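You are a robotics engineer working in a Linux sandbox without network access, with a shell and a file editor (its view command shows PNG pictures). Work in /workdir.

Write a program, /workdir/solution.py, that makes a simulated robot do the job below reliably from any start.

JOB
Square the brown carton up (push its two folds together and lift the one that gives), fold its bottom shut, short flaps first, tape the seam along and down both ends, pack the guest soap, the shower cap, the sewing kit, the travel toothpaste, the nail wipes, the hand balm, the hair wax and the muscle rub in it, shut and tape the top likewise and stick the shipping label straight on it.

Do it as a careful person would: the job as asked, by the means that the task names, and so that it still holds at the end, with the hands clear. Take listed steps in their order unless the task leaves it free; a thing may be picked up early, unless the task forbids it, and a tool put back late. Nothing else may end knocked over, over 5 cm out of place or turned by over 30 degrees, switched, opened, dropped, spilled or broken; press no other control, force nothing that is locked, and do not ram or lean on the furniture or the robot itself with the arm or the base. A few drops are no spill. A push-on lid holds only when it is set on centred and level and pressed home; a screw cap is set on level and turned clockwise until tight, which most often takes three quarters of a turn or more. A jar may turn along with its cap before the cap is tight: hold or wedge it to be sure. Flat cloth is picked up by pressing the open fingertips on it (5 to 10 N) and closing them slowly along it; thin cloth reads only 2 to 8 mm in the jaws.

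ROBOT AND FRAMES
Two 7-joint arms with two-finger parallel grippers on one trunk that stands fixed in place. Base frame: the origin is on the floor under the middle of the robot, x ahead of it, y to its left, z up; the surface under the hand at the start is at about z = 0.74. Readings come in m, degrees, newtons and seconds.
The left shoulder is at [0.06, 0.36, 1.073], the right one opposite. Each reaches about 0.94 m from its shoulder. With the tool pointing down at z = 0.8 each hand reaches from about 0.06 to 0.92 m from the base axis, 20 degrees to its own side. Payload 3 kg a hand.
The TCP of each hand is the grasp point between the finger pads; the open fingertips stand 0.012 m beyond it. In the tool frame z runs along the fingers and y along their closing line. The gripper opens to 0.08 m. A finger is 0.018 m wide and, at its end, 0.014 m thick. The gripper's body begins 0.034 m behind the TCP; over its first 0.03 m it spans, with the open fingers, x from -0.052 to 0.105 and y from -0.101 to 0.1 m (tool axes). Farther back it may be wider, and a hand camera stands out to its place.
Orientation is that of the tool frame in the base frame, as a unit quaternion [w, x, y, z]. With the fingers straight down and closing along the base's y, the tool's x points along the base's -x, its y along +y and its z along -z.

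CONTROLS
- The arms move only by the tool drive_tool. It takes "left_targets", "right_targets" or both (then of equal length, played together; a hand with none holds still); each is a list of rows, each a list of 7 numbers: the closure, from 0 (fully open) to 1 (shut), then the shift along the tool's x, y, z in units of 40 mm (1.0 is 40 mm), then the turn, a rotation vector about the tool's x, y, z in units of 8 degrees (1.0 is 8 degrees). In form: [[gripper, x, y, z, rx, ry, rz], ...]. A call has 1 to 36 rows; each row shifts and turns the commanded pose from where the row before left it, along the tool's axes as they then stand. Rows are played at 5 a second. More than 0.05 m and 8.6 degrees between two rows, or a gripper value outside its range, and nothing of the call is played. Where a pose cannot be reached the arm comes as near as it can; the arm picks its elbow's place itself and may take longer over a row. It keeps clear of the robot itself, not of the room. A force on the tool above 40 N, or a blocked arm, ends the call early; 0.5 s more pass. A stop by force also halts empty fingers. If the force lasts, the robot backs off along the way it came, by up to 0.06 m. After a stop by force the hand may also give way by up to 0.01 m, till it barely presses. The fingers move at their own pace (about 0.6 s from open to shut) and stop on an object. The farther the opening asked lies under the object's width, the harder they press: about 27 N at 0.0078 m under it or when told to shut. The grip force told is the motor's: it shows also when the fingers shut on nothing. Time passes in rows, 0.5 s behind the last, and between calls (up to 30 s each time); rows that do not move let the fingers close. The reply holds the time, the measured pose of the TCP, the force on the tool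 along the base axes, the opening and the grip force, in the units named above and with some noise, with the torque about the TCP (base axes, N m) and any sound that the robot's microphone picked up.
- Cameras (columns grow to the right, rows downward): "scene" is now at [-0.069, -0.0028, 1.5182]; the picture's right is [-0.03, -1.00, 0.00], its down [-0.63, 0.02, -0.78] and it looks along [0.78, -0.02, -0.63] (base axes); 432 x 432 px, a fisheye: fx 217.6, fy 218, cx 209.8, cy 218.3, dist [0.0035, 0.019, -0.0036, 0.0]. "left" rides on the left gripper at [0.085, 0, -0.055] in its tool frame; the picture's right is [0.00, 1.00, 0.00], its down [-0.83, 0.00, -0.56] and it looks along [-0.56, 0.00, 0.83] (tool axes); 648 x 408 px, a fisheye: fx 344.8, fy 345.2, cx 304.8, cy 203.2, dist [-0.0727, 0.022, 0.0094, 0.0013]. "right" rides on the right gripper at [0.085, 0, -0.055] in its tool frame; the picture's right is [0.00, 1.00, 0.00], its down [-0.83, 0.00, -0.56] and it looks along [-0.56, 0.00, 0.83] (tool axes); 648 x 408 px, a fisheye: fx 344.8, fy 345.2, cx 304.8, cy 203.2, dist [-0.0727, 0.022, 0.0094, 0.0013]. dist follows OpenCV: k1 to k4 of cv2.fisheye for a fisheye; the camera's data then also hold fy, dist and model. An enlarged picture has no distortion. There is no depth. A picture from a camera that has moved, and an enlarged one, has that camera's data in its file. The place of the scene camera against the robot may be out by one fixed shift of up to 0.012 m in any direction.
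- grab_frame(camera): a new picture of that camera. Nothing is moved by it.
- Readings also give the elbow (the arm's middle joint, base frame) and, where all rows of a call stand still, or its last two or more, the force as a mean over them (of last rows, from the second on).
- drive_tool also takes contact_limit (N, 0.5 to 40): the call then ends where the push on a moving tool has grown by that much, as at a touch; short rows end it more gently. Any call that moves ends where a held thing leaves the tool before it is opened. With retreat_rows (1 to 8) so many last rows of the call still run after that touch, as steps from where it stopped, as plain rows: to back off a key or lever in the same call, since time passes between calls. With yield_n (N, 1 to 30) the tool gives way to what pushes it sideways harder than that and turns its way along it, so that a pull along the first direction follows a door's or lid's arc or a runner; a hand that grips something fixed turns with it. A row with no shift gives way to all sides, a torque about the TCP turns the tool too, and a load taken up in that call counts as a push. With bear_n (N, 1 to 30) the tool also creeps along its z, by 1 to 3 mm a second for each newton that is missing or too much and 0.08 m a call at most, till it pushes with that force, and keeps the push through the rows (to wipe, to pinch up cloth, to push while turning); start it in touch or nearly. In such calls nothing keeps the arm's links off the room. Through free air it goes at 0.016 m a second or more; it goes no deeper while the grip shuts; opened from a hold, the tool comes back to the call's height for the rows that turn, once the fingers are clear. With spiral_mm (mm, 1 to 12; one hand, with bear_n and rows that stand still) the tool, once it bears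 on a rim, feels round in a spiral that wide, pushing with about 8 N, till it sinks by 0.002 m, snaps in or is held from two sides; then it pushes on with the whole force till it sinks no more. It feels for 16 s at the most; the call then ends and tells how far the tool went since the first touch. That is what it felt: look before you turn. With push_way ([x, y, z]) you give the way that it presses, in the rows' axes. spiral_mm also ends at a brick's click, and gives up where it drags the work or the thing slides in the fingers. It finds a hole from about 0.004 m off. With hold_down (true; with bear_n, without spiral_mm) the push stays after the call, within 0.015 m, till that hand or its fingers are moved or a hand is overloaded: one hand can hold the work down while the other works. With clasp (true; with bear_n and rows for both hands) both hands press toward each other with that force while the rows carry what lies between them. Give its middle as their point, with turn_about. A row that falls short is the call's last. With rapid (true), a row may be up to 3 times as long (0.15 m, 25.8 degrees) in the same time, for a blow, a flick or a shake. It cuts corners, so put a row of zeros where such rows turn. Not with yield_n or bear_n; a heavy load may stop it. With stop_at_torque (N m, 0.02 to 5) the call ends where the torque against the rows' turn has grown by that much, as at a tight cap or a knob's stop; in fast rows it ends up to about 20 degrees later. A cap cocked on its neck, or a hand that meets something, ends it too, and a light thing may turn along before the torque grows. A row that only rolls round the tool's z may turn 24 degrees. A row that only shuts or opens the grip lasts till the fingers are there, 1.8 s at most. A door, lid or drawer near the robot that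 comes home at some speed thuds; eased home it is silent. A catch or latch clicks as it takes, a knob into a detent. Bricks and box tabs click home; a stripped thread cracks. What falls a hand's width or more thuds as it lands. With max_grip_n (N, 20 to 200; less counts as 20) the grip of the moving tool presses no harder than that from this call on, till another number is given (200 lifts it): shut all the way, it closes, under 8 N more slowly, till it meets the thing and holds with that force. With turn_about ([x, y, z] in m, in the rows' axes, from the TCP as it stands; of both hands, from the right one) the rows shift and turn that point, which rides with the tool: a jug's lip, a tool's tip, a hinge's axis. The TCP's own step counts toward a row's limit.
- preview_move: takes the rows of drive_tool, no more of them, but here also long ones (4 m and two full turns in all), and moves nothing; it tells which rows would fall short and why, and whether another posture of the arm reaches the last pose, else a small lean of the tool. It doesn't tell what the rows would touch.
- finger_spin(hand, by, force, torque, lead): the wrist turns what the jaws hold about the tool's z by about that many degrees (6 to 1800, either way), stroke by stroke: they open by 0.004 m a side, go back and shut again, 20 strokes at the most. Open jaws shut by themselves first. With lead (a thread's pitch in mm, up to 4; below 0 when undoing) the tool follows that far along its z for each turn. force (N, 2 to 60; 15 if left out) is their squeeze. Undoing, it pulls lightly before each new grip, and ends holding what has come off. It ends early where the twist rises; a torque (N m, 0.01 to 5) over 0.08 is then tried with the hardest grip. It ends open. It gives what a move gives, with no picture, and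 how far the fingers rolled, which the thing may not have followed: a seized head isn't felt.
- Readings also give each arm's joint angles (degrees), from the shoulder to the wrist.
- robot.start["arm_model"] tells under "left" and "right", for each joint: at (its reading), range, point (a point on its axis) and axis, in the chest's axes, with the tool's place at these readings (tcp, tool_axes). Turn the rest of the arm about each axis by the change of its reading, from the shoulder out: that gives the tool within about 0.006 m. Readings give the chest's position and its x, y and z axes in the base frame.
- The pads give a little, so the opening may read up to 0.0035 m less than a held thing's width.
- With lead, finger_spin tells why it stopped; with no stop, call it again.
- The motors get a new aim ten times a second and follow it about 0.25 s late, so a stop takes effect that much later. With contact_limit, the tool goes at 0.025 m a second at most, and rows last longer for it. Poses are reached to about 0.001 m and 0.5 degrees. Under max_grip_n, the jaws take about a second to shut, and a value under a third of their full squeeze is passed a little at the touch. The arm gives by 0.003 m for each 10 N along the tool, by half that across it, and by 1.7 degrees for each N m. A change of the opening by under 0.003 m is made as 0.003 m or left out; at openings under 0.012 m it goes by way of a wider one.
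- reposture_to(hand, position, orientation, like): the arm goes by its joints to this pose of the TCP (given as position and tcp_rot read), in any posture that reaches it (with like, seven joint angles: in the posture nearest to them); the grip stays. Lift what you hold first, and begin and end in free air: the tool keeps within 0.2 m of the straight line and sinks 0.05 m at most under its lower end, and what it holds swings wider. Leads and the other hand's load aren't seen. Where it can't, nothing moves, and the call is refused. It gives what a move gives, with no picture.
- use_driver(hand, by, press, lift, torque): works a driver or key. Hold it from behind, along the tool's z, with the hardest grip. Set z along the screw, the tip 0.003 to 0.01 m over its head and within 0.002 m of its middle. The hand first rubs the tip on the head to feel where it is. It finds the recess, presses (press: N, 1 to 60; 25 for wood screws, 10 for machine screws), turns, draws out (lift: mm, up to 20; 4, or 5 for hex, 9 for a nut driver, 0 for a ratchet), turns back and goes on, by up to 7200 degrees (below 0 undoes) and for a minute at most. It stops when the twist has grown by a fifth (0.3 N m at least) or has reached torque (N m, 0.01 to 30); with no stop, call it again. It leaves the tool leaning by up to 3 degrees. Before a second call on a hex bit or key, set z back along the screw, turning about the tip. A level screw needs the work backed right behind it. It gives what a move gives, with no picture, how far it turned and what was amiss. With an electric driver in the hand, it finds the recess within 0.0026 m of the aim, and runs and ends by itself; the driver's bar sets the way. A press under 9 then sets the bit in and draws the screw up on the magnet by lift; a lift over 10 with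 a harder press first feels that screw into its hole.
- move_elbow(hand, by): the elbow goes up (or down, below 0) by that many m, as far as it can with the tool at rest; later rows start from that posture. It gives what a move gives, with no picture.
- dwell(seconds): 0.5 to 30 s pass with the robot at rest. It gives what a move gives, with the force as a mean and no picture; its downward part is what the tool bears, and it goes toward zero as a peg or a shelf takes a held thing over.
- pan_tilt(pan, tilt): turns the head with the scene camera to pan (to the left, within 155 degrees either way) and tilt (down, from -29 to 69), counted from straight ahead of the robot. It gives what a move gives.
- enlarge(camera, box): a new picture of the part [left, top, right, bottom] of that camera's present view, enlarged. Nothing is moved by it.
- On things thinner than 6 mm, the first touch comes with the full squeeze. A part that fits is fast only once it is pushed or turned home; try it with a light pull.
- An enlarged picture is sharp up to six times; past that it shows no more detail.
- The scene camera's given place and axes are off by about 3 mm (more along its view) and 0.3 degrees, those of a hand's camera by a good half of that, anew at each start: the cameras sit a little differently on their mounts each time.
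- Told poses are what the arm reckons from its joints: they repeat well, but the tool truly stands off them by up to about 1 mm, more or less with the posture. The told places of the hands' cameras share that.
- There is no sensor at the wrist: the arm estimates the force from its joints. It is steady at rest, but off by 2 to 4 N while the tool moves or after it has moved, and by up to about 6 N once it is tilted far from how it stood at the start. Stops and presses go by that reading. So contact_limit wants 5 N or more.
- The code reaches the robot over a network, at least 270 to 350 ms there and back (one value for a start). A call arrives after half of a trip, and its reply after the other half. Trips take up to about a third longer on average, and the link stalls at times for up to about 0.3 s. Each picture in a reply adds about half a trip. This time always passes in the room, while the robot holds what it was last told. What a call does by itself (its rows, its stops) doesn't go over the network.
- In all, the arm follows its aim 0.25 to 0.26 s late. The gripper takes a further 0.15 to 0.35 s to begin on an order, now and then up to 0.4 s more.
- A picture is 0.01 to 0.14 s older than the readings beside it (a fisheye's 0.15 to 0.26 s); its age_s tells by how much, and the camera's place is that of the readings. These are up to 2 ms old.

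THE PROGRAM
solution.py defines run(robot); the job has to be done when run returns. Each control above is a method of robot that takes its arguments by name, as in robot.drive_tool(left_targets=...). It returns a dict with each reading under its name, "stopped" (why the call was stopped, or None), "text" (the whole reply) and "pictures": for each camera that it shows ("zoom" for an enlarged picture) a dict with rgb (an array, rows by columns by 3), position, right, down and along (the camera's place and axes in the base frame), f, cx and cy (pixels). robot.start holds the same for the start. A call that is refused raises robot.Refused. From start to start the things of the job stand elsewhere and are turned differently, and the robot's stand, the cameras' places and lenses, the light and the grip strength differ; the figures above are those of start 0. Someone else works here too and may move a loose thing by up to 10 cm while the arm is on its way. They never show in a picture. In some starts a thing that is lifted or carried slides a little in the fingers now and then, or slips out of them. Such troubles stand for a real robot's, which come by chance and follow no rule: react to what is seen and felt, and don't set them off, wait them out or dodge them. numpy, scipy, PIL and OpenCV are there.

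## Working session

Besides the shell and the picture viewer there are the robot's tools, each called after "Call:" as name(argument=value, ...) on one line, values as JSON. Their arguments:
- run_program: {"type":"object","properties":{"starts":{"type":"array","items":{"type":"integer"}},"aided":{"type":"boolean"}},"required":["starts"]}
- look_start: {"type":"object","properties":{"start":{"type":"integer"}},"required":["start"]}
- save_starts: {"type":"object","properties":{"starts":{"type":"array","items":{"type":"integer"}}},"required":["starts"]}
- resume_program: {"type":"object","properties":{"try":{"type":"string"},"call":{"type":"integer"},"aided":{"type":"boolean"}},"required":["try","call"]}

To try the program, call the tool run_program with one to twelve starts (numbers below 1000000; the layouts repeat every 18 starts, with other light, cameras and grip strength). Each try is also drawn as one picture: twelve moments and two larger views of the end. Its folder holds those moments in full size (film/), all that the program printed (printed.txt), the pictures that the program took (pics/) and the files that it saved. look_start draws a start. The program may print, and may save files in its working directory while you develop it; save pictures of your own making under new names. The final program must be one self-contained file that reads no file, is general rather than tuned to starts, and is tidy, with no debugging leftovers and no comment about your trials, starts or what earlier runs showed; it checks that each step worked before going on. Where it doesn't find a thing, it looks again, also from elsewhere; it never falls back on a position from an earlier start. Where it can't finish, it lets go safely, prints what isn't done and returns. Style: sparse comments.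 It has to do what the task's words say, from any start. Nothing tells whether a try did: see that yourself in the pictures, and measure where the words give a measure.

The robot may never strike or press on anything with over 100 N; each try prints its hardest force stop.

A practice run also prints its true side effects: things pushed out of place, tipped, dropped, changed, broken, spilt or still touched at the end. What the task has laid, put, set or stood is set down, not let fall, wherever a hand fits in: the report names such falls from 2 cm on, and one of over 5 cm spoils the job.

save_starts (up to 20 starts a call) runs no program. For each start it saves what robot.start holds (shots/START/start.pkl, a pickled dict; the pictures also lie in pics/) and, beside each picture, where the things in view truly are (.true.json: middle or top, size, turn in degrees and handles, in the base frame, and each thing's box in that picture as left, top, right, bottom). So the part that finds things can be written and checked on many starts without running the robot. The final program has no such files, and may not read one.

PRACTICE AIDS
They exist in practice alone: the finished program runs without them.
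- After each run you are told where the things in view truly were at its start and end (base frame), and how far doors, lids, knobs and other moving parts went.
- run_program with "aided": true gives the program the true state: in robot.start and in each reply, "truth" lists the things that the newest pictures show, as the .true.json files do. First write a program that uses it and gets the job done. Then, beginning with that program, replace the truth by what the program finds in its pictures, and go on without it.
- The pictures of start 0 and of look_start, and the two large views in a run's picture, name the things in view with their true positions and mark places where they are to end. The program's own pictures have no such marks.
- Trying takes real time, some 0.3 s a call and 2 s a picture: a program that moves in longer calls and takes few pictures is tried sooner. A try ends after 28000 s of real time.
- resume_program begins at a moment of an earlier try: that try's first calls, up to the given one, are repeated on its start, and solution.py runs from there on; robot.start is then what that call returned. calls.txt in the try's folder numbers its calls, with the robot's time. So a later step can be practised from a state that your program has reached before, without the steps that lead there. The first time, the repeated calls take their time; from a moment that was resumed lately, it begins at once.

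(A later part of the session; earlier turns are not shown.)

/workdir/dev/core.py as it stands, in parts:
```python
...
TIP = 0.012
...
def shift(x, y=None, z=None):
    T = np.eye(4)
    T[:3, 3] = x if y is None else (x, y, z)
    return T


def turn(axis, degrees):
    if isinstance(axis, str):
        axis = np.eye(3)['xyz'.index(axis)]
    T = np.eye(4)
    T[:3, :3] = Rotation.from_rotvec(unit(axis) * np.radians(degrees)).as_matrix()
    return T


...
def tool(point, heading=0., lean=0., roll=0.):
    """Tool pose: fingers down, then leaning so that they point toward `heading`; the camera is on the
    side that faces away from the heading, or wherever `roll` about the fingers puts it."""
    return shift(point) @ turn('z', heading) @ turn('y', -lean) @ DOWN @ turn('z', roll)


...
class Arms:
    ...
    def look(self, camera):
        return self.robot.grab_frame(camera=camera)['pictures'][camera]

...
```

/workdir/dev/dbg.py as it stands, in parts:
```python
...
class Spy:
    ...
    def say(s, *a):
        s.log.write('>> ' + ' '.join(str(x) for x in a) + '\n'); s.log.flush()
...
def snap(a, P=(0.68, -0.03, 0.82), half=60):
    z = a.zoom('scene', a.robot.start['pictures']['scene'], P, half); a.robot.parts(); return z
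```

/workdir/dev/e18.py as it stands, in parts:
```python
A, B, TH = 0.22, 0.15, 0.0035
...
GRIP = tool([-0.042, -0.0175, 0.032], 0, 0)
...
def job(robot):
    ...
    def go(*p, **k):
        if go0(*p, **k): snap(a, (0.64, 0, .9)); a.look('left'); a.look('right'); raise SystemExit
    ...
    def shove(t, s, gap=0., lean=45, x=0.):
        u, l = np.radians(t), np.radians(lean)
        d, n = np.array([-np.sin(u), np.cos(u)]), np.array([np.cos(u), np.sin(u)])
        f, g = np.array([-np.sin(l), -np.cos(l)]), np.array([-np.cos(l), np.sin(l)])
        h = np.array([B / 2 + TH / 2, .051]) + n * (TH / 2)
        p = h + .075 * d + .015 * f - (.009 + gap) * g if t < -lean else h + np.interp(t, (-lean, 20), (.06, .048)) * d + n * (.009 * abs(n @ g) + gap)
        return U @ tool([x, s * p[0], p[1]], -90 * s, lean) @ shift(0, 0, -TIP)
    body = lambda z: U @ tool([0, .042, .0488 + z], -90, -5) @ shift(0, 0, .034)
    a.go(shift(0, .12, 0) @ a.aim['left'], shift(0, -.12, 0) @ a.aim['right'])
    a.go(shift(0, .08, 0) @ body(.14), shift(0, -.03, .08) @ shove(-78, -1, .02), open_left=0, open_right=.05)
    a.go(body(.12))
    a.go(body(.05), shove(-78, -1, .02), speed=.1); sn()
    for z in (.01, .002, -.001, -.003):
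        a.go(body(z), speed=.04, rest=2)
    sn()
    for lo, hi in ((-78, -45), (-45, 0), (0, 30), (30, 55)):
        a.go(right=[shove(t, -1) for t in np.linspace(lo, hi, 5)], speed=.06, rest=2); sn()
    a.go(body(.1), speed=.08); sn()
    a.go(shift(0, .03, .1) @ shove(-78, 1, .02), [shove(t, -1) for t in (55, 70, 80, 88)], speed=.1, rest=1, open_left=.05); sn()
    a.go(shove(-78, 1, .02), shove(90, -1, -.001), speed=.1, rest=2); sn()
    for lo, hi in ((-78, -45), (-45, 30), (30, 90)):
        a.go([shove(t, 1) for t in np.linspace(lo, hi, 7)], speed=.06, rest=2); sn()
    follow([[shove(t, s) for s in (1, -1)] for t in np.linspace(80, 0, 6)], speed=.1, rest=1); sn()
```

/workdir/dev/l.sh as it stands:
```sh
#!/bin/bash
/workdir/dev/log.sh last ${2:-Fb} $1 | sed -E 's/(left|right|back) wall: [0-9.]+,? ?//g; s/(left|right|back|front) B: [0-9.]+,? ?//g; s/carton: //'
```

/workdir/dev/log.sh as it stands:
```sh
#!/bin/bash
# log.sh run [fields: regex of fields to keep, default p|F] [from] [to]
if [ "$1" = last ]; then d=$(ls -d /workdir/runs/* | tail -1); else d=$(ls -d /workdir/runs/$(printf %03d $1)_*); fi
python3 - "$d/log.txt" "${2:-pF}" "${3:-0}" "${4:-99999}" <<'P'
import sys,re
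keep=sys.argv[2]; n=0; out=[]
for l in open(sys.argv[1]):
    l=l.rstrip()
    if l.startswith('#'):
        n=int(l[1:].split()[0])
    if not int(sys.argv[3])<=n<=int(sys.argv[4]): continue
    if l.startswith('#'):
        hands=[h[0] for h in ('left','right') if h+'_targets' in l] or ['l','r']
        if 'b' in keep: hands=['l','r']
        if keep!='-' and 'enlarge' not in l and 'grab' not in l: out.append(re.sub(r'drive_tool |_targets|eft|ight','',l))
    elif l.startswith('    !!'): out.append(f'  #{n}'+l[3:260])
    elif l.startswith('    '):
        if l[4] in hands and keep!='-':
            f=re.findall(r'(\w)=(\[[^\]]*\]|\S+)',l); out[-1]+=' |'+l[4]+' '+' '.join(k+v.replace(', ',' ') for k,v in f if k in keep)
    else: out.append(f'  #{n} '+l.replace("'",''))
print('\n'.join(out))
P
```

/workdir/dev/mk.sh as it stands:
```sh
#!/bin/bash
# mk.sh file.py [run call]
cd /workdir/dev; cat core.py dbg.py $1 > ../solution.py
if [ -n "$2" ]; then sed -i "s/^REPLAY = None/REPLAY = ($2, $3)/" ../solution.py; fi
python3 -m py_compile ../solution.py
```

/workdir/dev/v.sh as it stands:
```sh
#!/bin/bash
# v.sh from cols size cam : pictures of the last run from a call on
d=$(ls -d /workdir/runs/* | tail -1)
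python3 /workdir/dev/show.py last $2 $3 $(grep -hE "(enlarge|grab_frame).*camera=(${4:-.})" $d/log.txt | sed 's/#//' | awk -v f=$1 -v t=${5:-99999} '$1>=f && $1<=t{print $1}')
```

Call:
resume_program(try="035_start35", call=164, aided=true)

```text
start 35: the program ran to its end; ended at 367 s after 32 calls; force stops 0; side effects: none; picture: runs/037_start35/film.png
truly, at the start (base frame, m): brown carton middle [0.705, 0.035, 0.742], turned -90.0 degrees; guest soap middle [0.786, 0.293, 0.753], turned 46.0 degrees; brown carton inside top [0.66, 0.035, 0.818], turned -90.0 degrees; shower cap middle [0.806, 0.185, 0.752], turned -95.0 degrees; sewing kit middle [0.642, 0.292, 0.751], turned -176.0 degrees; travel toothpaste middle [0.894, 0.299, 0.753], turned -99.0 degrees; nail wipes middle [0.886, 0.202, 0.755], turned 52.0 degrees; hand balm middle [0.763, 0.405, 0.758], turned -5.0 degrees; hair wax middle [0.552, 0.387, 0.758], turned 160.0 degrees; muscle rub middle [0.693, 0.42, 0.758], turned 9.0 degrees; shipping label middle [0.795, -0.455, 0.815], turned -90.0 degrees; brown carton back wall middle [0.705, -0.115, 0.751], turned to 178.0 degrees (shut 90.0, open 0.0); brown carton back bottom flap middle [0.616, -0.115, 0.751], turned to 0.0 degrees (shut 90.0, open 0.0); brown carton back top flap middle [0.794, -0.115, 0.751], turned to 0.0 degrees (shut 90.0, open 0.0); red tape gun middle [0.719, -0.321, 0.769], turned 2.0 degrees; brown carton front bottom flap middle [0.616, 0.035, 0.742], turned to 0.0 degrees (shut 90.0, open 0.0)
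truly, at the end (base frame, m): brown carton middle [0.653, 0.089, 0.792], turned -1.0 degrees; guest soap middle [0.786, 0.293, 0.753], turned 46.0 degrees; sewing kit middle [0.642, 0.292, 0.751], turned -176.0 degrees; travel toothpaste middle [0.894, 0.299, 0.753], turned -99.0 degrees; nail wipes middle [0.886, 0.202, 0.755], turned 52.0 degrees; hand balm middle [0.763, 0.405, 0.758], turned -5.0 degrees; hair wax middle [0.552, 0.387, 0.758], turned 160.0 degrees; muscle rub middle [0.693, 0.42, 0.758], turned 9.0 degrees; shipping label middle [0.795, -0.455, 0.815], turned -90.0 degrees; brown carton front top flap middle [0.653, 0.077, 0.879], turned to 18.8 degrees (shut 90.0, open 0.0); brown carton back top flap middle [0.658, -0.046, 0.876], turned to 29.9 degrees (shut 90.0, open 0.0); brown carton back wall middle [0.658, -0.065, 0.792], turned to 92.5 degrees (shut 90.0, open 0.0); brown carton left top flap middle [0.582, 0.015, 0.841], turned to 87.9 degrees (shut 90.0, open 0.0); brown carton right top flap middle [0.729, 0.01, 0.84], turned to 88.2 degrees (shut 90.0, open 0.0); brown carton front bottom flap middle [0.653, 0.051, 0.742], turned to 90.1 degrees (shut 90.0, open 0.0); brown carton back bottom flap middle [0.658, -0.026, 0.742], turned to 90.0 degrees (shut 90.0, open 0.0)
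truly, parts that move: brown carton back wall turns from 90 (shut) to 0 (open) degrees: 178 at the start, 92.5 to 178 on the way, 92.5 at the end; brown carton back bottom flap turns from 90 (shut) to 0 (open) degrees: 0 at the start, 0 to 90 on the way, 90 at the end; brown carton back top flap turns from 90 (shut) to 0 (open) degrees: 0 at the start, -77.6 to 87.9 on the way, 29.9 at the end; brown carton front bottom flap turns from 90 (shut) to 0 (open) degrees: 0 at the start, 0 to 90.2 on the way, 90.1 at the end; brown carton right top flap turns from 90 (shut) to 0 (open) degrees: 64.5 at the start, 64.5 to 90.1 on the way, 88.2 at the end; brown carton left top flap turns from 90 (shut) to 0 (open) degrees: 68.1 at the start, 68.1 to 90.6 on the way, 87.9 at the end; brown carton left wall turns from 90 (shut) to 0 (open) degrees: 87.5 at the start, 87.5 to 87.5 on the way, 87.5 at the end; brown carton right wall turns from 90 (shut) to 0 (open) degrees: 87.5 at the start, 87.5 to 87.5 on the way, 87.5 at the end
```

```bash
cd /workdir/dev; ./l.sh 165 pF; ./v.sh 165 5 300
```

```text
#165 t=317.6 l=4 r=4 |l p[0.5198 0.1306 0.9648] F[-0.8 2.5 1.7] |r p[0.7421 -0.1178 0.9662] F[0.2 0.2 -0.3]
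#166 t=323.2 l=23 r=23 |l p[0.6565 0.1289 0.9468] F[-0.7 3.1 -0.5] |r p[0.6527 -0.1909 0.9132] F[-0.5 -1.3 1.4]
#167 t=324.7 l=3 |l p[0.6579 0.0501 0.9265] F[-0.6 4.3 1.2]
#168 t=326.6 l=5 r=5 |l p[0.6571 0.0489 0.8578] F[0.1 3.4 0.8] |r p[0.6529 -0.16 0.8333] F[0.2 -0.6 0.8]
  #169 >> {back T: -77.6, front T: -78.6, left T: 68.1, right T: 64.5, } {([0.654, 0.083, 0.792], -1.0, 90)}
#170 t=329.7 l=8 |l p[0.6577 0.0488 0.8183] F[0.5 2.8 1.3]
#171 t=331.4 l=4 |l p[0.6574 0.0491 0.81] F[-0.9 4.5 3.8]
#172 t=332.8 l=3 |l p[0.6579 0.049 0.8084] F[0.3 4.2 4.6]
#173 t=334.3 l=3 |l p[0.6579 0.0489 0.8082] F[1.0 4.9 7.0]
  #174 >> {back T: -77.6, front T: -78.6, right T: 90.0, left T: 90.0, } {([0.654, 0.083, 0.792], -1.0, 90)}
#175 t=337.4 r=8 |r p[0.6536 -0.1266 0.8854] F[1.0 -1.5 -0.2]
  #176 >> {back T: -43.8, front T: -78.5, right T: 90.0, left T: 90.0, } {([0.654, 0.083, 0.792], -1.0, 90)}
#177 t=340.0 r=6 |r p[0.6546 -0.0854 0.9025] F[0.7 -2.5 1.4]
  #178 >> {back T: 2.3, front T: -78.5, right T: 90.0, left T: 90.0, } {([0.654, 0.084, 0.792], -1.0, 90)}
#179 t=342.5 r=5 |r p[0.6547 -0.0565 0.8948] F[-0.3 -2.1 1.0]
  #180 >> {back T: 31.9, front T: -78.5, right T: 90.1, left T: 90.5, } {([0.654, 0.084, 0.792], -1.0, 90)}
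#181 t=344.8 r=4 |r p[0.6558 -0.041 0.8823] F[-1.4 -5.1 4.0]
  #182 >> {back T: 54.6, front T: -78.5, right T: 90.1, left T: 90.6, } {([0.654, 0.084, 0.792], -1.0, 90)}
#183 t=347.7 l=7 |l p[0.6572 0.0496 0.9078] F[-0.4 2.5 -1.6]
  #184 >> {back T: 50.9, front T: -78.5, right T: 88.7, left T: 85.1, } {([0.653, 0.089, 0.792], 0.0, 90)}
#185 t=351.4 l=11 r=11 |l p[0.6582 0.2032 0.9353] F[0.3 1.6 -2.3] |r p[0.6565 -0.0291 0.863] F[-1.1 -2.0 7.8]
  #186 >> {back T: 83.8, right T: 89.5, left T: 89.0, front T: -78.5, } {([0.653, 0.09, 0.792], 0.0, 90)}
#187 t=354.4 l=8 r=8 |l p[0.658 0.1729 0.8349] F[0.9 3.2 -2.2] |r p[0.6566 -0.0287 0.8608] F[-1.4 -0.6 7.2]
  #188 >> {back T: 87.4, front T: -78.5, right T: 89.6, left T: 89.4, } {([0.653, 0.09, 0.792], 0.0, 90)}
#189 t=357.6 l=8 |l p[0.6582 0.1399 0.8872] F[-0.6 1.9 -3.5]
  #190 >> {back T: 87.7, front T: -38.5, right T: 89.6, left T: 89.4, } {([0.653, 0.09, 0.793], 0.0, 90)}
#191 t=360.9 l=9 |l p[0.6572 0.0693 0.8969] F[1.1 3.2 -2.7]
  #192 >> {back T: 87.9, front T: 36.5, right T: 89.6, left T: 89.5, } {([0.654, 0.09, 0.793], 0.0, 90)}
#193 t=363.6 l=6 |l p[0.6577 0.0422 0.863] F[1.2 3.1 2.5]
  #194 >> {back T: 87.9, front T: 86.4, left T: 89.6, right T: 89.6, } {([0.654, 0.089, 0.792], -1.0, 90)}
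#195 t=366.0 l=5 r=5 |l p[0.6577 0.0968 0.9049] F[1.5 -0.5 -2.0] |r p[0.6543 -0.0856 0.9026] F[-1.5 0.5 -0.2]
  #196 >> {front T: 18.8, back T: 29.9, left T: 87.9, right T: 88.2, } {([0.653, 0.089, 0.792], -1.0, 90)}
13
```

View /tmp/a.png

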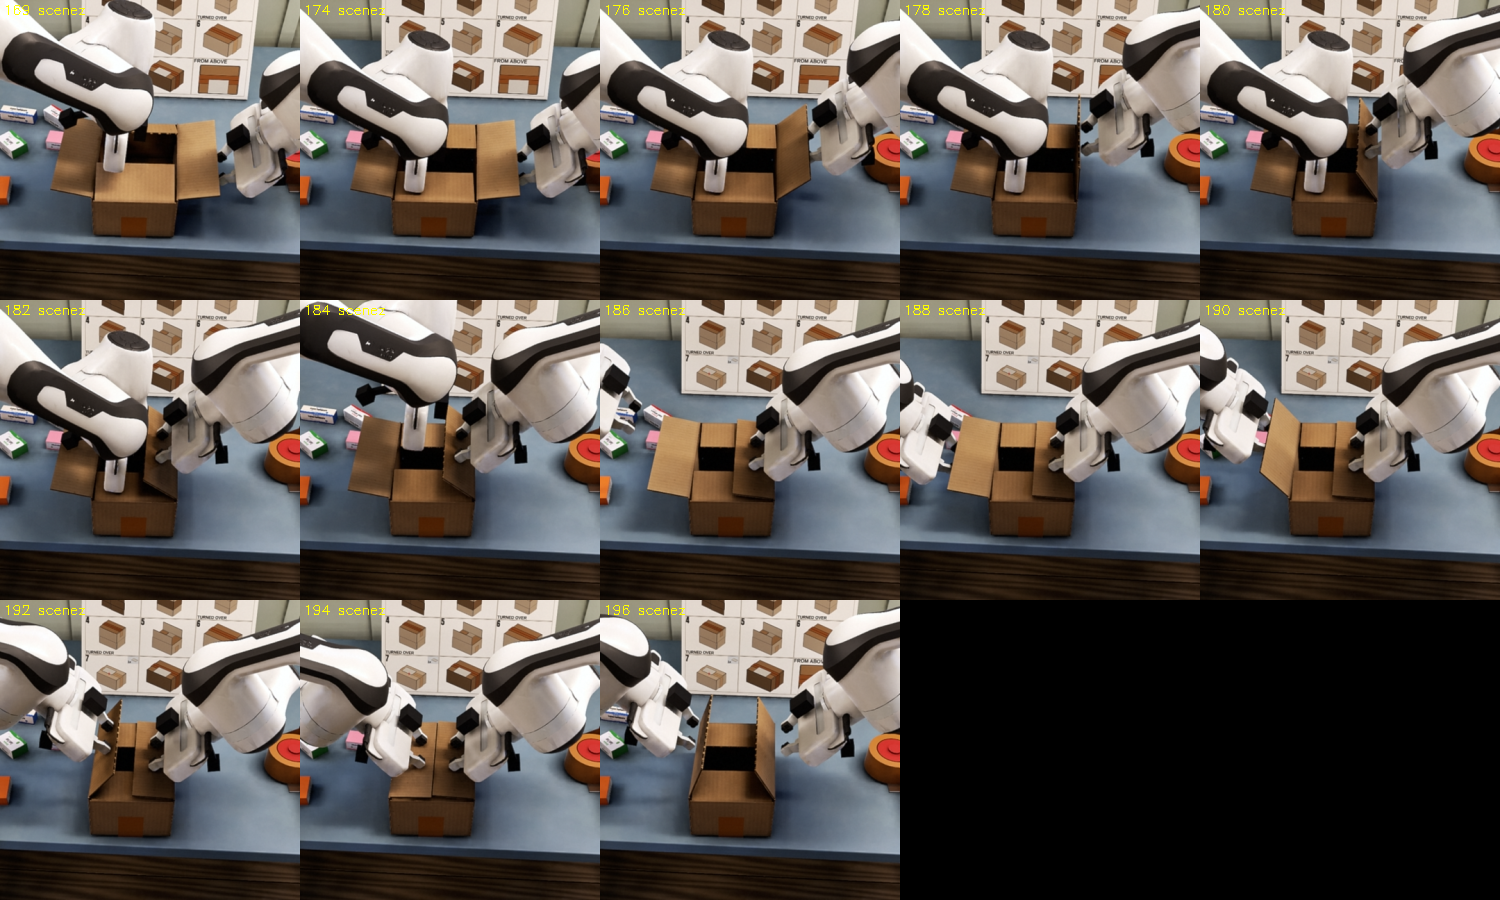

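```bash
cd /workdir
cd dev; head -n -5 e18.py > e19.py; tail -2 e19.py; cat >> e19.py <<'E'
    U = shift(.6555, .0125, .7928) @ turn('z', 0)
    a.go(shift(0, .03, .1) @ shove(-78, 1, .02), [shove(t, -1, x=.07 * (t - 55) / 33) for t in (55, 70, 80, 88)], speed=.1, rest=1, open_left=.05); sn()
    a.go(shove(-78, 1, .02), shove(90, -1, -.003, x=.07), speed=.1, rest=2); sn()
    a.go([shove(t, 1) for t in np.linspace(-78, 80, 14)], speed=.08, rest=2); sn()
    a.go([shove(t, 1) for t in np.linspace(70, -20, 6)] + [shift(0, .02, .05) @ shove(-20, 1)], speed=.1); sn()
    def straddle(t, gap=0., w=.05):
        u = np.radians(t); rr = .048
        y = B / 2 + TH / 2 - rr * np.sin(u) + (TH / 2 + gap) * np.cos(u); z = .051 + rr * np.cos(u) + (TH / 2 + gap) * np.sin(u)
        return U @ tool([-.08, y - w / 2, z], 0, 20) @ shift(0.009, 0, -TIP)
    a.go(shift(0, 0, .05) @ straddle(0, .012), open_left=.058); a.go(straddle(0, .012), speed=.1); sn()
    a.go([straddle(t, 0, .058) for t in np.linspace(0, 80, 7)], speed=.06, rest=2); sn()
    a.go(straddle(90, -.003, .058), speed=.03, rest=2); sn()
    W = U; g = r.truth['red tape gun']; r.say(g)
    H = shift(g['centre'][0], g['centre'][1], .74) @ turn('z', g['yaw']) @ GRIP
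    a.go(right=shift(0, -.08, .08) @ a.aim['right']); sn()
    a.go(right=shift(0, 0, .12) @ H); a.go(right=H, speed=.08, rest=1); a.go(open_right=0, rest=3)
    a.go(right=shift(0, 0, .18) @ H, speed=.12)
    def see(): snap(a, (0.64, 0, .87), 50); a.look('left')
    a.go(right=shift(0, -.15, 0) @ Q(END + .04, TOP + .05, 0))
    a.go(right=[Q(END + .04, TOP + .05, 0), Q(END + .04, TOP - .065, 0)], speed=.1)
    a.go(right=Q(END + RR + .004, TOP - .065, 0), speed=.05)
    a.go(right=Q(END + RR - .007, TOP - .065, 0), speed=.02, rest=3)
    a.go(right=Q(END + RR - .007, TOP, 0), speed=.03, rest=3)
    a.go(right=[Q(END + RR - .007, TOP + RR, 0), Q(END - .002, TOP + RR + .001, 0)], speed=.03, rest=3); see()
    a.go(right=[Q(END - .008, TOP + RR + .001, 0), Q(END - .015, TOP + RR - .004, 0)], speed=.03, rest=3)
    a.go(right=Q(END - .04, TOP + RR - .004, 0), speed=.03, rest=3); see()
    a.go([hold(.02), side(.02)]); a.go(side(-.001), speed=.03, rest=2); see()
    a.go(right=Q(0, TOP + RR - .004, 5), speed=.04, rest=3); see()
    a.go(right=Q(-END + .015, TOP + RR - .004, 10), speed=.04, rest=3); see()
    a.go(right=[Q(-END + .015 - .015 * k, TOP + RR - .004, 10 + 50 * k) for k in np.linspace(0, 1, 6)], speed=.08, spin=20, rest=3); see()
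    a.go(right=[Q(-END - (RR - .002) * np.sin(u), TOP + (RR - .004) * np.cos(u), 60) for u in np.radians([0, 30, 60, 90])], speed=.03, rest=3)
    a.go(right=[Q(-END - RR + .005, TOP - .015, 60), Q(-END - RR + .005, TOP - .07, 60)], speed=.03, rest=3); see()
    for d, h, phi in ((.005, -.07, 60), (.005, -.04, 55), (0, -.04, 45), (-.002, -.04, 40)):
        a.go(right=Q(-END - RR - d, TOP + h, phi), speed=.04, spin=15, rest=2)
    a.go(right=shift(-.04, 0, .02) @ a.aim['right'])
    a.go(right=[shift(0, -.14, .08) @ a.aim['right'], shift(-.03, 0, .2) @ H, shift(0, 0, .03) @ H], left=side(.04))
    a.go(right=shift(0, 0, .001) @ H, speed=.03, rest=2); a.go(open_right=.06, rest=2); a.go(right=shift(0, 0, .15) @ H); see()
E
./mk.sh e19.py 37 184
```

```text
        a.go(right=[shove(t, -1) for t in np.linspace(lo, hi, 5)], speed=.06, rest=2); sn()
    a.go(body(.1), speed=.08); sn()
```

Call:
resume_program(try="037_start35", call=184, aided=true)

```text
start 35: the program ran to its end; ended at 398 s after 26 calls; force stops 0; side effects: parcel left top is still touched; parcel gun is still touched; picture: runs/038_start35/film.png
truly, at the start (base frame, m): brown carton middle [0.705, 0.035, 0.742], turned -90.0 degrees; guest soap middle [0.786, 0.293, 0.753], turned 46.0 degrees; brown carton inside top [0.66, 0.035, 0.818], turned -90.0 degrees; shower cap middle [0.806, 0.185, 0.752], turned -95.0 degrees; sewing kit middle [0.642, 0.292, 0.751], turned -176.0 degrees; travel toothpaste middle [0.894, 0.299, 0.753], turned -99.0 degrees; nail wipes middle [0.886, 0.202, 0.755], turned 52.0 degrees; hand balm middle [0.763, 0.405, 0.758], turned -5.0 degrees; hair wax middle [0.552, 0.387, 0.758], turned 160.0 degrees; muscle rub middle [0.693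, 0.42, 0.758], turned 9.0 degrees; shipping label middle [0.795, -0.455, 0.815], turned -90.0 degrees; brown carton back wall middle [0.705, -0.115, 0.751], turned to 178.0 degrees (shut 90.0, open 0.0); brown carton back bottom flap middle [0.616, -0.115, 0.751], turned to 0.0 degrees (shut 90.0, open 0.0); brown carton back top flap middle [0.794, -0.115, 0.751], turned to 0.0 degrees (shut 90.0, open 0.0); red tape gun middle [0.719, -0.321, 0.769], turned 2.0 degrees; brown carton front bottom flap middle [0.616, 0.035, 0.742], turned to 0.0 degrees (shut 90.0, open 0.0)
truly, at the end (base frame, m): brown carton middle [0.654, 0.128, 0.792], turned 37.0 degrees; guest soap middle [0.786, 0.293, 0.753], turned 46.0 degrees; sewing kit middle [0.642, 0.292, 0.751], turned -176.0 degrees; travel toothpaste middle [0.894, 0.299, 0.753], turned -99.0 degrees; hand balm middle [0.763, 0.405, 0.758], turned -5.0 degrees; hair wax middle [0.552, 0.387, 0.758], turned 160.0 degrees; muscle rub middle [0.693, 0.42, 0.758], turned 9.0 degrees; shipping label middle [0.795, -0.455, 0.815], turned -90.0 degrees; red tape gun middle [0.859, 0.013, 0.931], turned 147.0 degrees; brown carton left wall middle [0.614, 0.001, 0.792], turned to 87.5 degrees (shut 90.0, open 0.0); brown carton left top flap middle [0.643, 0.026, 0.841], turned to 87.7 degrees (shut 90.0, open 0.0); brown carton back top flap middle [0.739, 0.025, 0.875], turned to 32.3 degrees (shut 90.0, open 0.0); brown carton front top flap middle [0.659, 0.121, 0.88], turned to 13.2 degrees (shut 90.0, open 0.0); brown carton right top flap middle [0.763, 0.112, 0.84], turned to 88.3 degrees (shut 90.0, open 0.0); brown carton back wall middle [0.752, 0.009, 0.792], turned to 92.5 degrees (shut 90.0, open 0.0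); brown carton right wall middle [0.792, 0.136, 0.792], turned to 87.5 degrees (shut 90.0, open 0.0)
truly, parts that move: brown carton back wall turns from 90 (shut) to 0 (open) degrees: 178 at the start, 92.5 to 178 on the way, 92.5 at the end; brown carton back bottom flap turns from 90 (shut) to 0 (open) degrees: 0 at the start, 0 to 90 on the way, 90 at the end; brown carton back top flap turns from 90 (shut) to 0 (open) degrees: 0 at the start, -77.6 to 90 on the way, 32.3 at the end; brown carton front bottom flap turns from 90 (shut) to 0 (open) degrees: 0 at the start, 0 to 90.2 on the way, 90.1 at the end; brown carton right top flap turns from 90 (shut) to 0 (open) degrees: 64.5 at the start, 64.5 to 90.1 on the way, 88.3 at the end; brown carton left top flap turns from 90 (shut) to 0 (open) degrees: 68.1 at the start, 68.1 to 90.6 on the way, 87.7 at the end; brown carton left wall turns from 90 (shut) to 0 (open) degrees: 87.5 at the start, 87.5 to 87.5 on the way, 87.5 at the end; brown carton right wall turns from 90 (shut) to 0 (open) degrees: 87.5 at the start, 87.5 to 87.5 on the way, 87.5 at the end
```

```bash
cd /workdir/dev; ./l.sh 185 F; ./v.sh 185 6 280 scene
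```

```text
#185 t=352.6 l=14 r=14 |l F[1.4 0.4 -2.3] |r F[-0.8 -1.2 7.3]
  #186 >> {back T: 82.3, right T: 89.5, left T: 88.9, front T: -78.4} {([0.721, 0.099, 0.792], 1.0, 90)}
#187 t=355.8 l=8 r=8 |l F[0.0 2.1 -1.3] |r F[0.5 -1.4 6.6]
  #188 >> {back T: 90.0, front T: -78.7, right T: 89.7, left T: 89.7, } {([0.72, 0.099, 0.792], 1.0, 90)}
#189 t=360.0 l=14 |l F[1.1 5.6 3.0]
  #190 >> {back T: 90.0, left T: 89.7, front T: 78.5, right T: 89.7, } {([0.72, 0.097, 0.792], 1.0, 90)}
#191 t=363.0 l=8 |l F[0.2 2.4 -1.4]
  #192 >> {back T: 90.0, right T: 89.7, left T: 89.7, front T: 14.2, } {([0.72, 0.097, 0.792], 1.0, 90)}
#193 t=367.0 l=12 |l F[0.6 4.4 0.4]
#194 t=368.5 l=3 |l F[-1.8 2.8 0.6]
  #195 >> {back T: 90.0, right T: 89.7, left T: 89.7, front T: 14.2, } {([0.72, 0.097, 0.792], 1.0, 90)}
#196 t=371.8 l=9 |l F[-1.3 2.2 -0.1]
  #197 >> {back T: 90.0, right T: 89.7, left T: 89.7, front T: 14.2} {([0.72, 0.097, 0.792], 1.0, 90)}
#198 t=374.0 l=4 |l F[-0.6 2.4 2.0]
  #199 >> {back T: 90.0, right T: 89.7, left T: 89.7, front T: 14.2} {([0.72, 0.098, 0.792], 1.0, 90)}
  #199 >> {name: red tape gun, centre: [0.722, -0.337, 0.769], size: [0.307, 0.125, 0.058], yaw: 3.0, tilt: 0, foot_top_z: [0.74, 0.798], handles: [[0.629, -0.359, 0.769]]}
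#200 t=376.3 r=3 |r F[1.8 0.6 0.9]
  #201 >> {back T: 32.4, left T: 87.7, right T: 88.3} {([0.716, 0.085, 0.792], 2.0, 90)}
#202 t=380.1 r=12 |r F[0.5 0.6 0.8]
#203 t=382.8 r=9 |r F[0.2 -1.9 1.2]
#204 t=384.9 r=4 |r F[-0.8 -2.1 1.2]
#205 t=387.5 r=8 |r F[1.1 0.6 -4.9]
#206 t=391.8 r=16 |r F[-0.8 -0.7 -3.7]
#207 t=395.9 r=14 |r F[0.9 -0.1 -1.8]
  #207 !! right hand out of reach, approached as far as the arm can: row 14 (row 14: the arm is stretched; short by 0.01 m and 0.0 degrees)
  #208 >> {left T: 87.7, back T: 32.3, front T: 13.2} {([0.654, 0.128, 0.792], 37.0, 90)}
9
```

View /tmp/a.png

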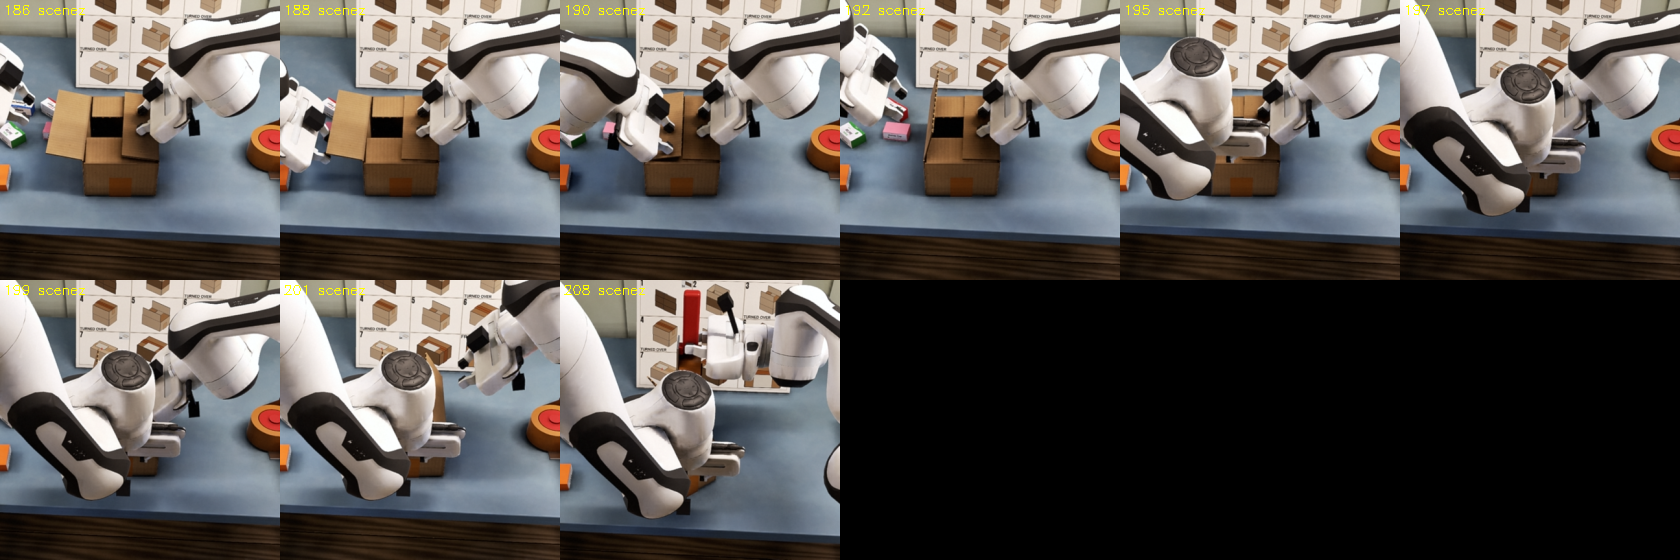

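```bash
cd /workdir/dev; python3 - <<'E'
s=open('e19.py').read()
s=s.replace("shove(-78, -1, .02)","shove(-78, -1, .02, x=.06)")
s=s.replace("""    for z in (.01, .002, -.001, -.003):
        a.go(body(z), speed=.04, rest=2)
    sn()
    for lo, hi in ((-78, -45), (-45, 0), (0, 30), (30, 55)):
        a.go(right=[shove(t, -1) for t in np.linspace(lo, hi, 5)], speed=.06, rest=2); sn()
""","""    a.go([body(.01), body(-.006)], speed=.04, rest=2); sn()
    a.go(right=[shove(t, -1, x=.06) for t in np.linspace(-78, 62, 13)], speed=.08, rest=2); sn()
""")
s=s.replace("U = shift(.6555, .0125, .7928) @ turn('z', 0)","U = shift(.6545, .008, .7928) @ turn('z', -1)")
s=s.replace("[shove(t, -1, x=.07 * (t - 55) / 33) for t in (55, 70, 80, 88)]","[shove(t, -1, x=.06) for t in (70, 80, 88)]").replace("x=.07","x=.06").replace("Q(END + .04,","Q(END + .025,")
open('e19.py','w').write(s)
E
./mk.sh e19.py 35 164
```

```text
(no output)
```

Call:
resume_program(try="035_start35", call=164, aided=true)

```text
start 35: the program ran to its end; ended at 453 s after 72 calls; force stops 0; side effects: none; picture: runs/039_start35/film.png
truly, at the start (base frame, m): brown carton middle [0.705, 0.035, 0.742], turned -90.0 degrees; guest soap middle [0.786, 0.293, 0.753], turned 46.0 degrees; brown carton inside top [0.66, 0.035, 0.818], turned -90.0 degrees; shower cap middle [0.806, 0.185, 0.752], turned -95.0 degrees; sewing kit middle [0.642, 0.292, 0.751], turned -176.0 degrees; travel toothpaste middle [0.894, 0.299, 0.753], turned -99.0 degrees; nail wipes middle [0.886, 0.202, 0.755], turned 52.0 degrees; hand balm middle [0.763, 0.405, 0.758], turned -5.0 degrees; hair wax middle [0.552, 0.387, 0.758], turned 160.0 degrees; muscle rub middle [0.693, 0.42, 0.758], turned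 9.0 degrees; shipping label middle [0.795, -0.455, 0.815], turned -90.0 degrees; brown carton back wall middle [0.705, -0.115, 0.751], turned to 178.0 degrees (shut 90.0, open 0.0); brown carton back bottom flap middle [0.616, -0.115, 0.751], turned to 0.0 degrees (shut 90.0, open 0.0); brown carton back top flap middle [0.794, -0.115, 0.751], turned to 0.0 degrees (shut 90.0, open 0.0); red tape gun middle [0.719, -0.321, 0.769], turned 2.0 degrees; brown carton front bottom flap middle [0.616, 0.035, 0.742], turned to 0.0 degrees (shut 90.0, open 0.0)
truly, at the end (base frame, m): brown carton middle [0.652, 0.09, 0.792], turned 1.0 degrees; guest soap middle [0.786, 0.293, 0.753], turned 46.0 degrees; brown carton inside top [0.654, 0.013, 0.748], turned 1.0 degrees; shower cap middle [0.806, 0.185, 0.752], turned -95.0 degrees; sewing kit middle [0.642, 0.292, 0.751], turned -176.0 degrees; travel toothpaste middle [0.894, 0.299, 0.753], turned -99.0 degrees; nail wipes middle [0.886, 0.202, 0.755], turned 52.0 degrees; hand balm middle [0.763, 0.405, 0.758], turned -5.0 degrees; hair wax middle [0.552, 0.387, 0.758], turned 160.0 degrees; muscle rub middle [0.693, 0.42, 0.758], turned 9.0 degrees; shipping label middle [0.795, -0.455, 0.815], turned -90.0 degrees; brown carton front top flap middle [0.653, 0.052, 0.843], turned to 90.3 degrees (shut 90.0, open 0.0); brown carton right top flap middle [0.73, 0.013, 0.839], turned to 90.0 degrees (shut 90.0, open 0.0); brown carton back top flap middle [0.661, -0.025, 0.843], turned to 90.2 degrees (shut 90.0, open 0.0); brown carton left top flap middle [0.583, 0.013, 0.839], turned to 90.0 degrees (shut 90.0, open 0.0); brown carton front bottom flap middle [0.653, 0.052, 0.742], turned to 90.1 degrees (shut 90.0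, open 0.0)
truly, parts that move: brown carton back wall turns from 90 (shut) to 0 (open) degrees: 178 at the start, 92.5 to 178 on the way, 92.5 at the end; brown carton back bottom flap turns from 90 (shut) to 0 (open) degrees: 0 at the start, 0 to 90 on the way, 90 at the end; brown carton back top flap turns from 90 (shut) to 0 (open) degrees: 0 at the start, -77.6 to 90.3 on the way, 90.2 at the end; brown carton front bottom flap turns from 90 (shut) to 0 (open) degrees: 0 at the start, 0 to 90.2 on the way, 90.1 at the end; brown carton right top flap turns from 90 (shut) to 0 (open) degrees: 64.5 at the start, 64.5 to 96.1 on the way, 90 at the end; brown carton left top flap turns from 90 (shut) to 0 (open) degrees: 68.1 at the start, 68.1 to 96.8 on the way, 90 at the end; brown carton left wall turns from 90 (shut) to 0 (open) degrees: 87.5 at the start, 87.5 to 87.5 on the way, 87.5 at the end; brown carton right wall turns from 90 (shut) to 0 (open) degrees: 87.5 at the start, 87.5 to 87.6 on the way, 87.6 at the end
```

```bash
cd /workdir/dev; ./l.sh 169 F; ./v.sh 169 6 280 scene
```

```text
  #169 >> {front T: -78.6, back T: -77.6, left T: 68.1, right T: 64.5, } {([0.654, 0.083, 0.792], -1.0, 90)}
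#170 t=329.4 l=11 |l F[-2.2 6.0 9.8]
  #171 >> {back T: -77.6, front T: -78.6, right T: 94.7, left T: 96.0, } {([0.654, 0.083, 0.792], -1.0, 90)}
#172 t=333.5 r=13 |r F[-2.7 -9.7 7.0]
  #173 >> {back T: 56.6, right T: 96.1, front T: -78.6, left T: 96.8, } {([0.654, 0.084, 0.792], -1.0, 90)}
#174 t=336.4 l=7 |l F[-0.4 2.4 1.7]
  #175 >> {back T: 55.0, right T: 88.8, front T: -78.5, left T: 85.7, } {([0.652, 0.09, 0.792], 0.0, 90)}
#176 t=339.9 l=10 r=10 |l F[0.0 1.7 -1.3] |r F[-1.4 -1.4 7.9]
  #177 >> {right T: 89.5, back T: 83.3, front T: -78.5, } {([0.652, 0.093, 0.792], 0.0, 90)}
#178 t=343.1 l=8 r=8 |l F[0.7 3.2 -2.4] |r F[-2.4 -2.1 10.1]
  #179 >> {front T: -78.8, right T: 89.7, back T: 90.0, } {([0.652, 0.092, 0.792], 1.0, 90)}
#180 t=347.3 l=14 |l F[1.5 6.5 0.9]
  #181 >> {front T: 78.7, right T: 89.7, back T: 90.0, left T: 89.7, } {([0.652, 0.092, 0.792], 1.0, 90)}
#182 t=350.4 l=8 |l F[0.2 0.7 -2.4]
  #183 >> {right T: 89.7, back T: 90.0, front T: 14.4, } {([0.652, 0.092, 0.792], 1.0, 90)}
#184 t=354.5 l=12 |l F[0.0 4.1 1.0]
#185 t=356.1 l=3 |l F[-0.5 2.5 1.9]
  #186 >> {right T: 89.7, back T: 90.0, left T: 89.7, front T: 14.4, } {([0.652, 0.092, 0.792], 1.0, 90)}
#187 t=359.4 l=9 |l F[-1.4 6.4 4.0]
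  #188 >> {left T: 89.7, right T: 89.7, back T: 90.0, } {([0.651, 0.091, 0.792], 1.0, 90)}
#189 t=361.6 l=4 |l F[-2.9 10.1 16.5]
  #190 >> {left T: 90.0, right T: 90.0, back T: 90.3, } {([0.651, 0.09, 0.792], 1.0, 90)}
  #190 >> {name: red tape gun, centre: [0.722, -0.337, 0.769], size: [0.307, 0.125, 0.058], yaw: 3.0, tilt: 0, foot_top_z: [0.74, 0.798], handles: [[0.629, -0.359, 0.769]]}
#191 t=363.7 r=3 |r F[0.4 -0.1 -0.5]
  #192 >> {left T: 90.0, front T: 90.3, back T: 90.3, } {([0.651, 0.09, 0.792], 1.0, 90)}
#193 t=368.3 r=12 |r F[-0.9 -0.1 0.1]
#194 t=371.0 r=9 |r F[-1.2 -0.4 0.7]
#195 t=373.1 r=4 |r F[1.9 -0.7 3.3]
#196 t=375.5 r=8 |r F[-0.2 -1.1 -3.2]
#197 t=379.7 r=16 |r F[-0.1 -0.1 -4.7]
#198 t=383.6 r=14 |r F[1.6 0.4 -4.0]
#199 t=384.8 r=1 |r F[3.2 0.2 -4.0]
#200 t=386.9 r=6 |r F[7.1 0.5 -3.9]
  #200 !! heard: rip
#201 t=390.6 r=14 |r F[3.1 0.4 -3.1]
  #201 !! heard: rip, snap, rip, rip
#202 t=393.1 r=8 |r F[0.2 0.1 -4.8]
  #203 >> {left T: 90.0, front T: 90.3, back T: 90.3, } {([0.651, 0.09, 0.792], 1.0, 90)}
#205 t=396.4 r=6 |r F[2.4 0.1 4.3]
#206 t=398.9 r=8 |r F[1.5 -1.2 7.2]
  #206 !! heard: rip
  #207 >> {left T: 90.0, front T: 90.3, back T: 90.3} {([0.651, 0.09, 0.792], 1.0, 90)}
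#209 t=403.6 l=13 |l F[-0.2 1.3 -1.4]
#210 t=405.7 l=6 |l F[-6.4 3.0 24.8]
  #211 >> {front T: 90.3, right T: 90.0, back T: 90.3, left T: 90.0} {([0.651, 0.09, 0.792], 1.0, 90)}
#213 t=410.8 r=15 |r F[3.8 -0.9 7.6]
  #213 !! heard: rip, rip
  #214 >> {front T: 90.3, right T: 90.0, back T: 90.3, left T: 90.0, } {([0.651, 0.09, 0.792], 1.0, 90)}
#216 t=416.4 r=18 |r F[3.5 1.6 7.9]
  #216 !! heard: rip, rip, rip
  #217 >> {front T: 90.3, right T: 90.0, back T: 90.3, left T: 90.0, } {([0.651, 0.09, 0.792], 1.0, 90)}
#219 t=422.3 r=19 |r F[0.8 -0.6 4.1]
  #220 >> {front T: 90.3, right T: 90.0, back T: 90.3, left T: 90.0, } {([0.652, 0.09, 0.792], 1.0, 90)}
#222 t=425.5 r=6 |r F[-0.5 -1.0 -1.5]
#223 t=429.6 r=16 |r F[-1.5 -1.2 -2.4]
  #223 !! heard: rip, rip, snap, rip
  #224 >> {front T: 90.3, right T: 90.0, back T: 90.2, left T: 90.0, } {([0.652, 0.09, 0.792], 1.0, 90)}
#226 t=432.4 r=4 |r F[3.3 -1.1 -2.4]
#227 t=434.9 r=8 |r F[1.4 -0.8 -5.0]
#228 t=437.1 r=7 |r F[-1.4 1.7 -2.6]
#229 t=439.1 r=5 |r F[-6.1 0.8 -3.2]
  #229 !! heard: snap
#230 t=440.3 r=2 |r F[1.1 0.3 -1.8]
#231 t=445.8 l=23 r=23 |l F[-1.6 1.2 -1.8] |r F[-1.7 -2.2 -5.3]
#232 t=448.1 r=7 |r F[-3.9 -1.0 -0.8]
#233 t=449.9 r=3 |r F[-2.9 -0.8 0.9]
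#234 t=451.6 r=4 |r F[-1.2 0.2 0.5]
  #235 >> {front T: 90.3, right T: 90.0, back T: 90.2, left T: 90.0, } {([0.652, 0.09, 0.792], 1.0, 90)}
20
```

View /tmp/a.png

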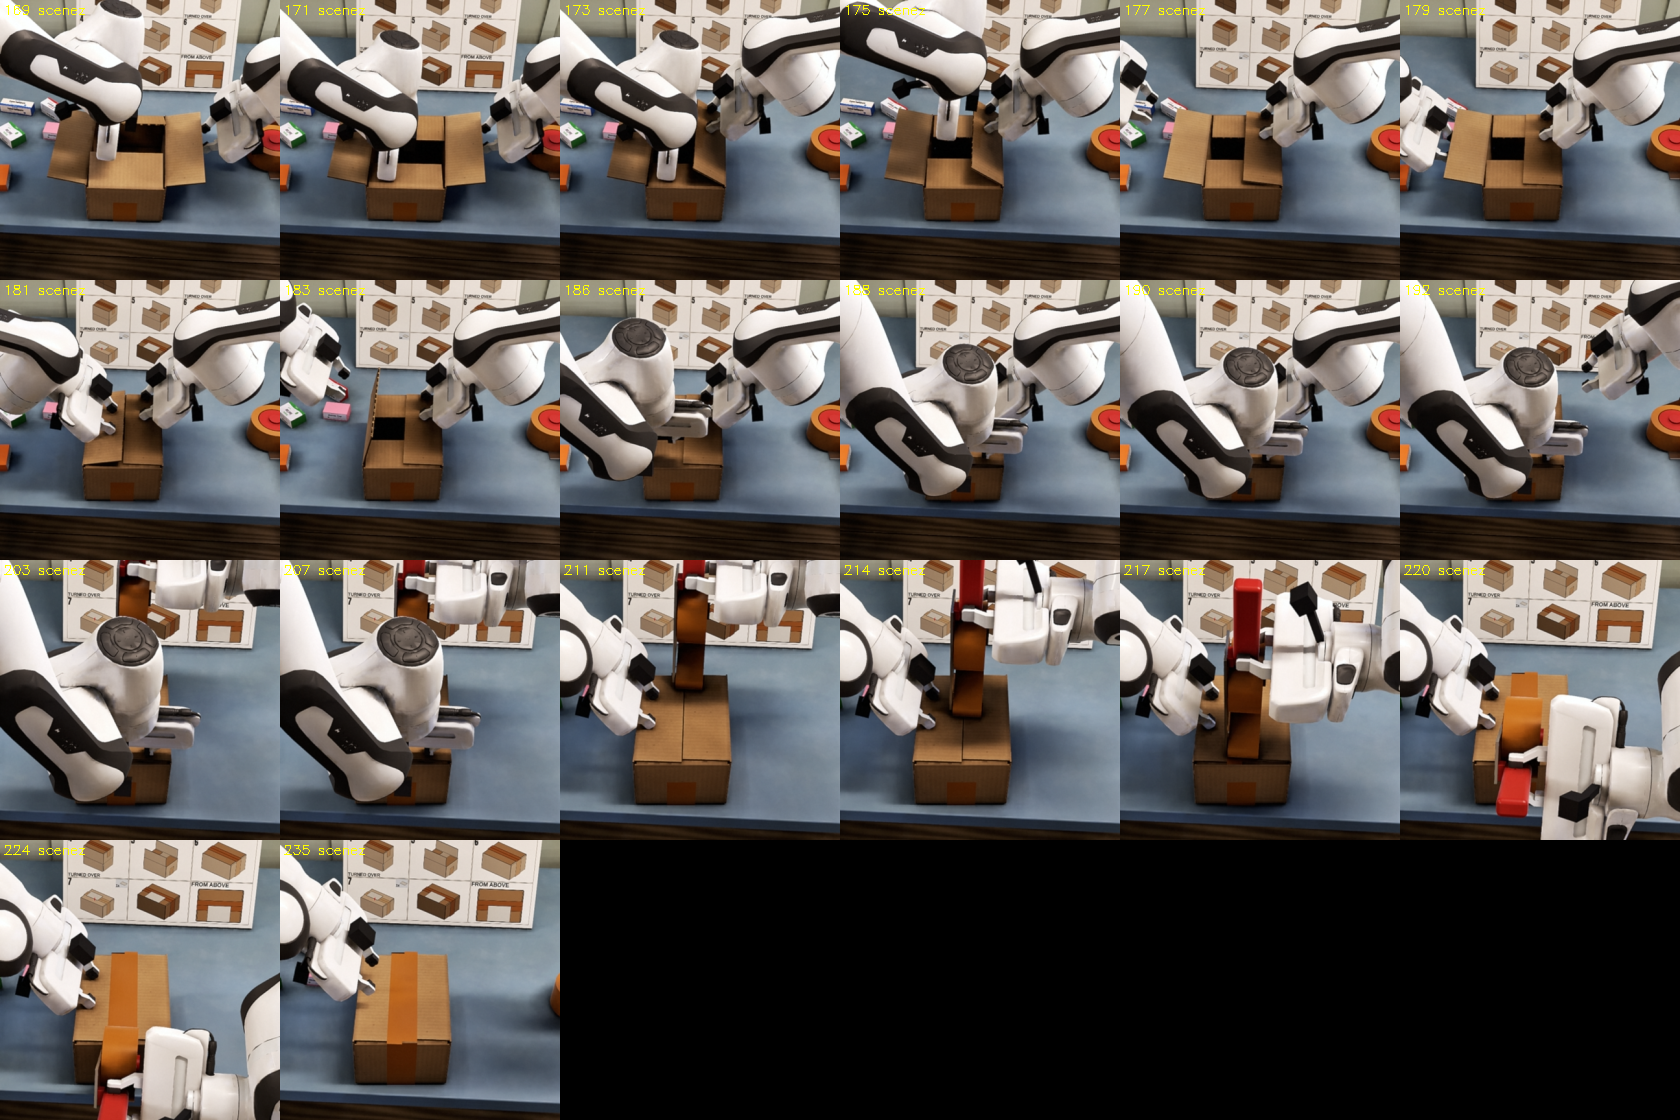

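```bash
cd /workdir/dev; ./log.sh 39 - 0 200 | grep heard; cp e19.py e20.py; cat >> e20.py <<'E'
    a.go(tool([.55, .35, 1.0]), tool([.55, -.35, 1.0]))
    snap(a, (0.54, 0.01, .81), 25); snap(a, (0.74, 0.01, .84), 25)
    a.go(left=tool([.45, .02, .86], 0, 35)); a.look('left')
    a.go(left=[tool([.5, .1, 1.0]), tool([.74, .1, .98], 180 - 60, -0)])
    a.go(left=tool([.76, .12, .93], 190, 0)); a.look('left')
E
./mk.sh e20.py 39 236
```

```text
  #86 !! heard: rip, rip
  #90 !! heard: rip
  #91 !! heard: rip
  #98 !! heard: rip, rip
  #101 !! heard: rip, rip, rip
  #107 !! heard: rip
  #108 !! heard: rip
  #114 !! heard: snap
  #200 !! heard: rip
```

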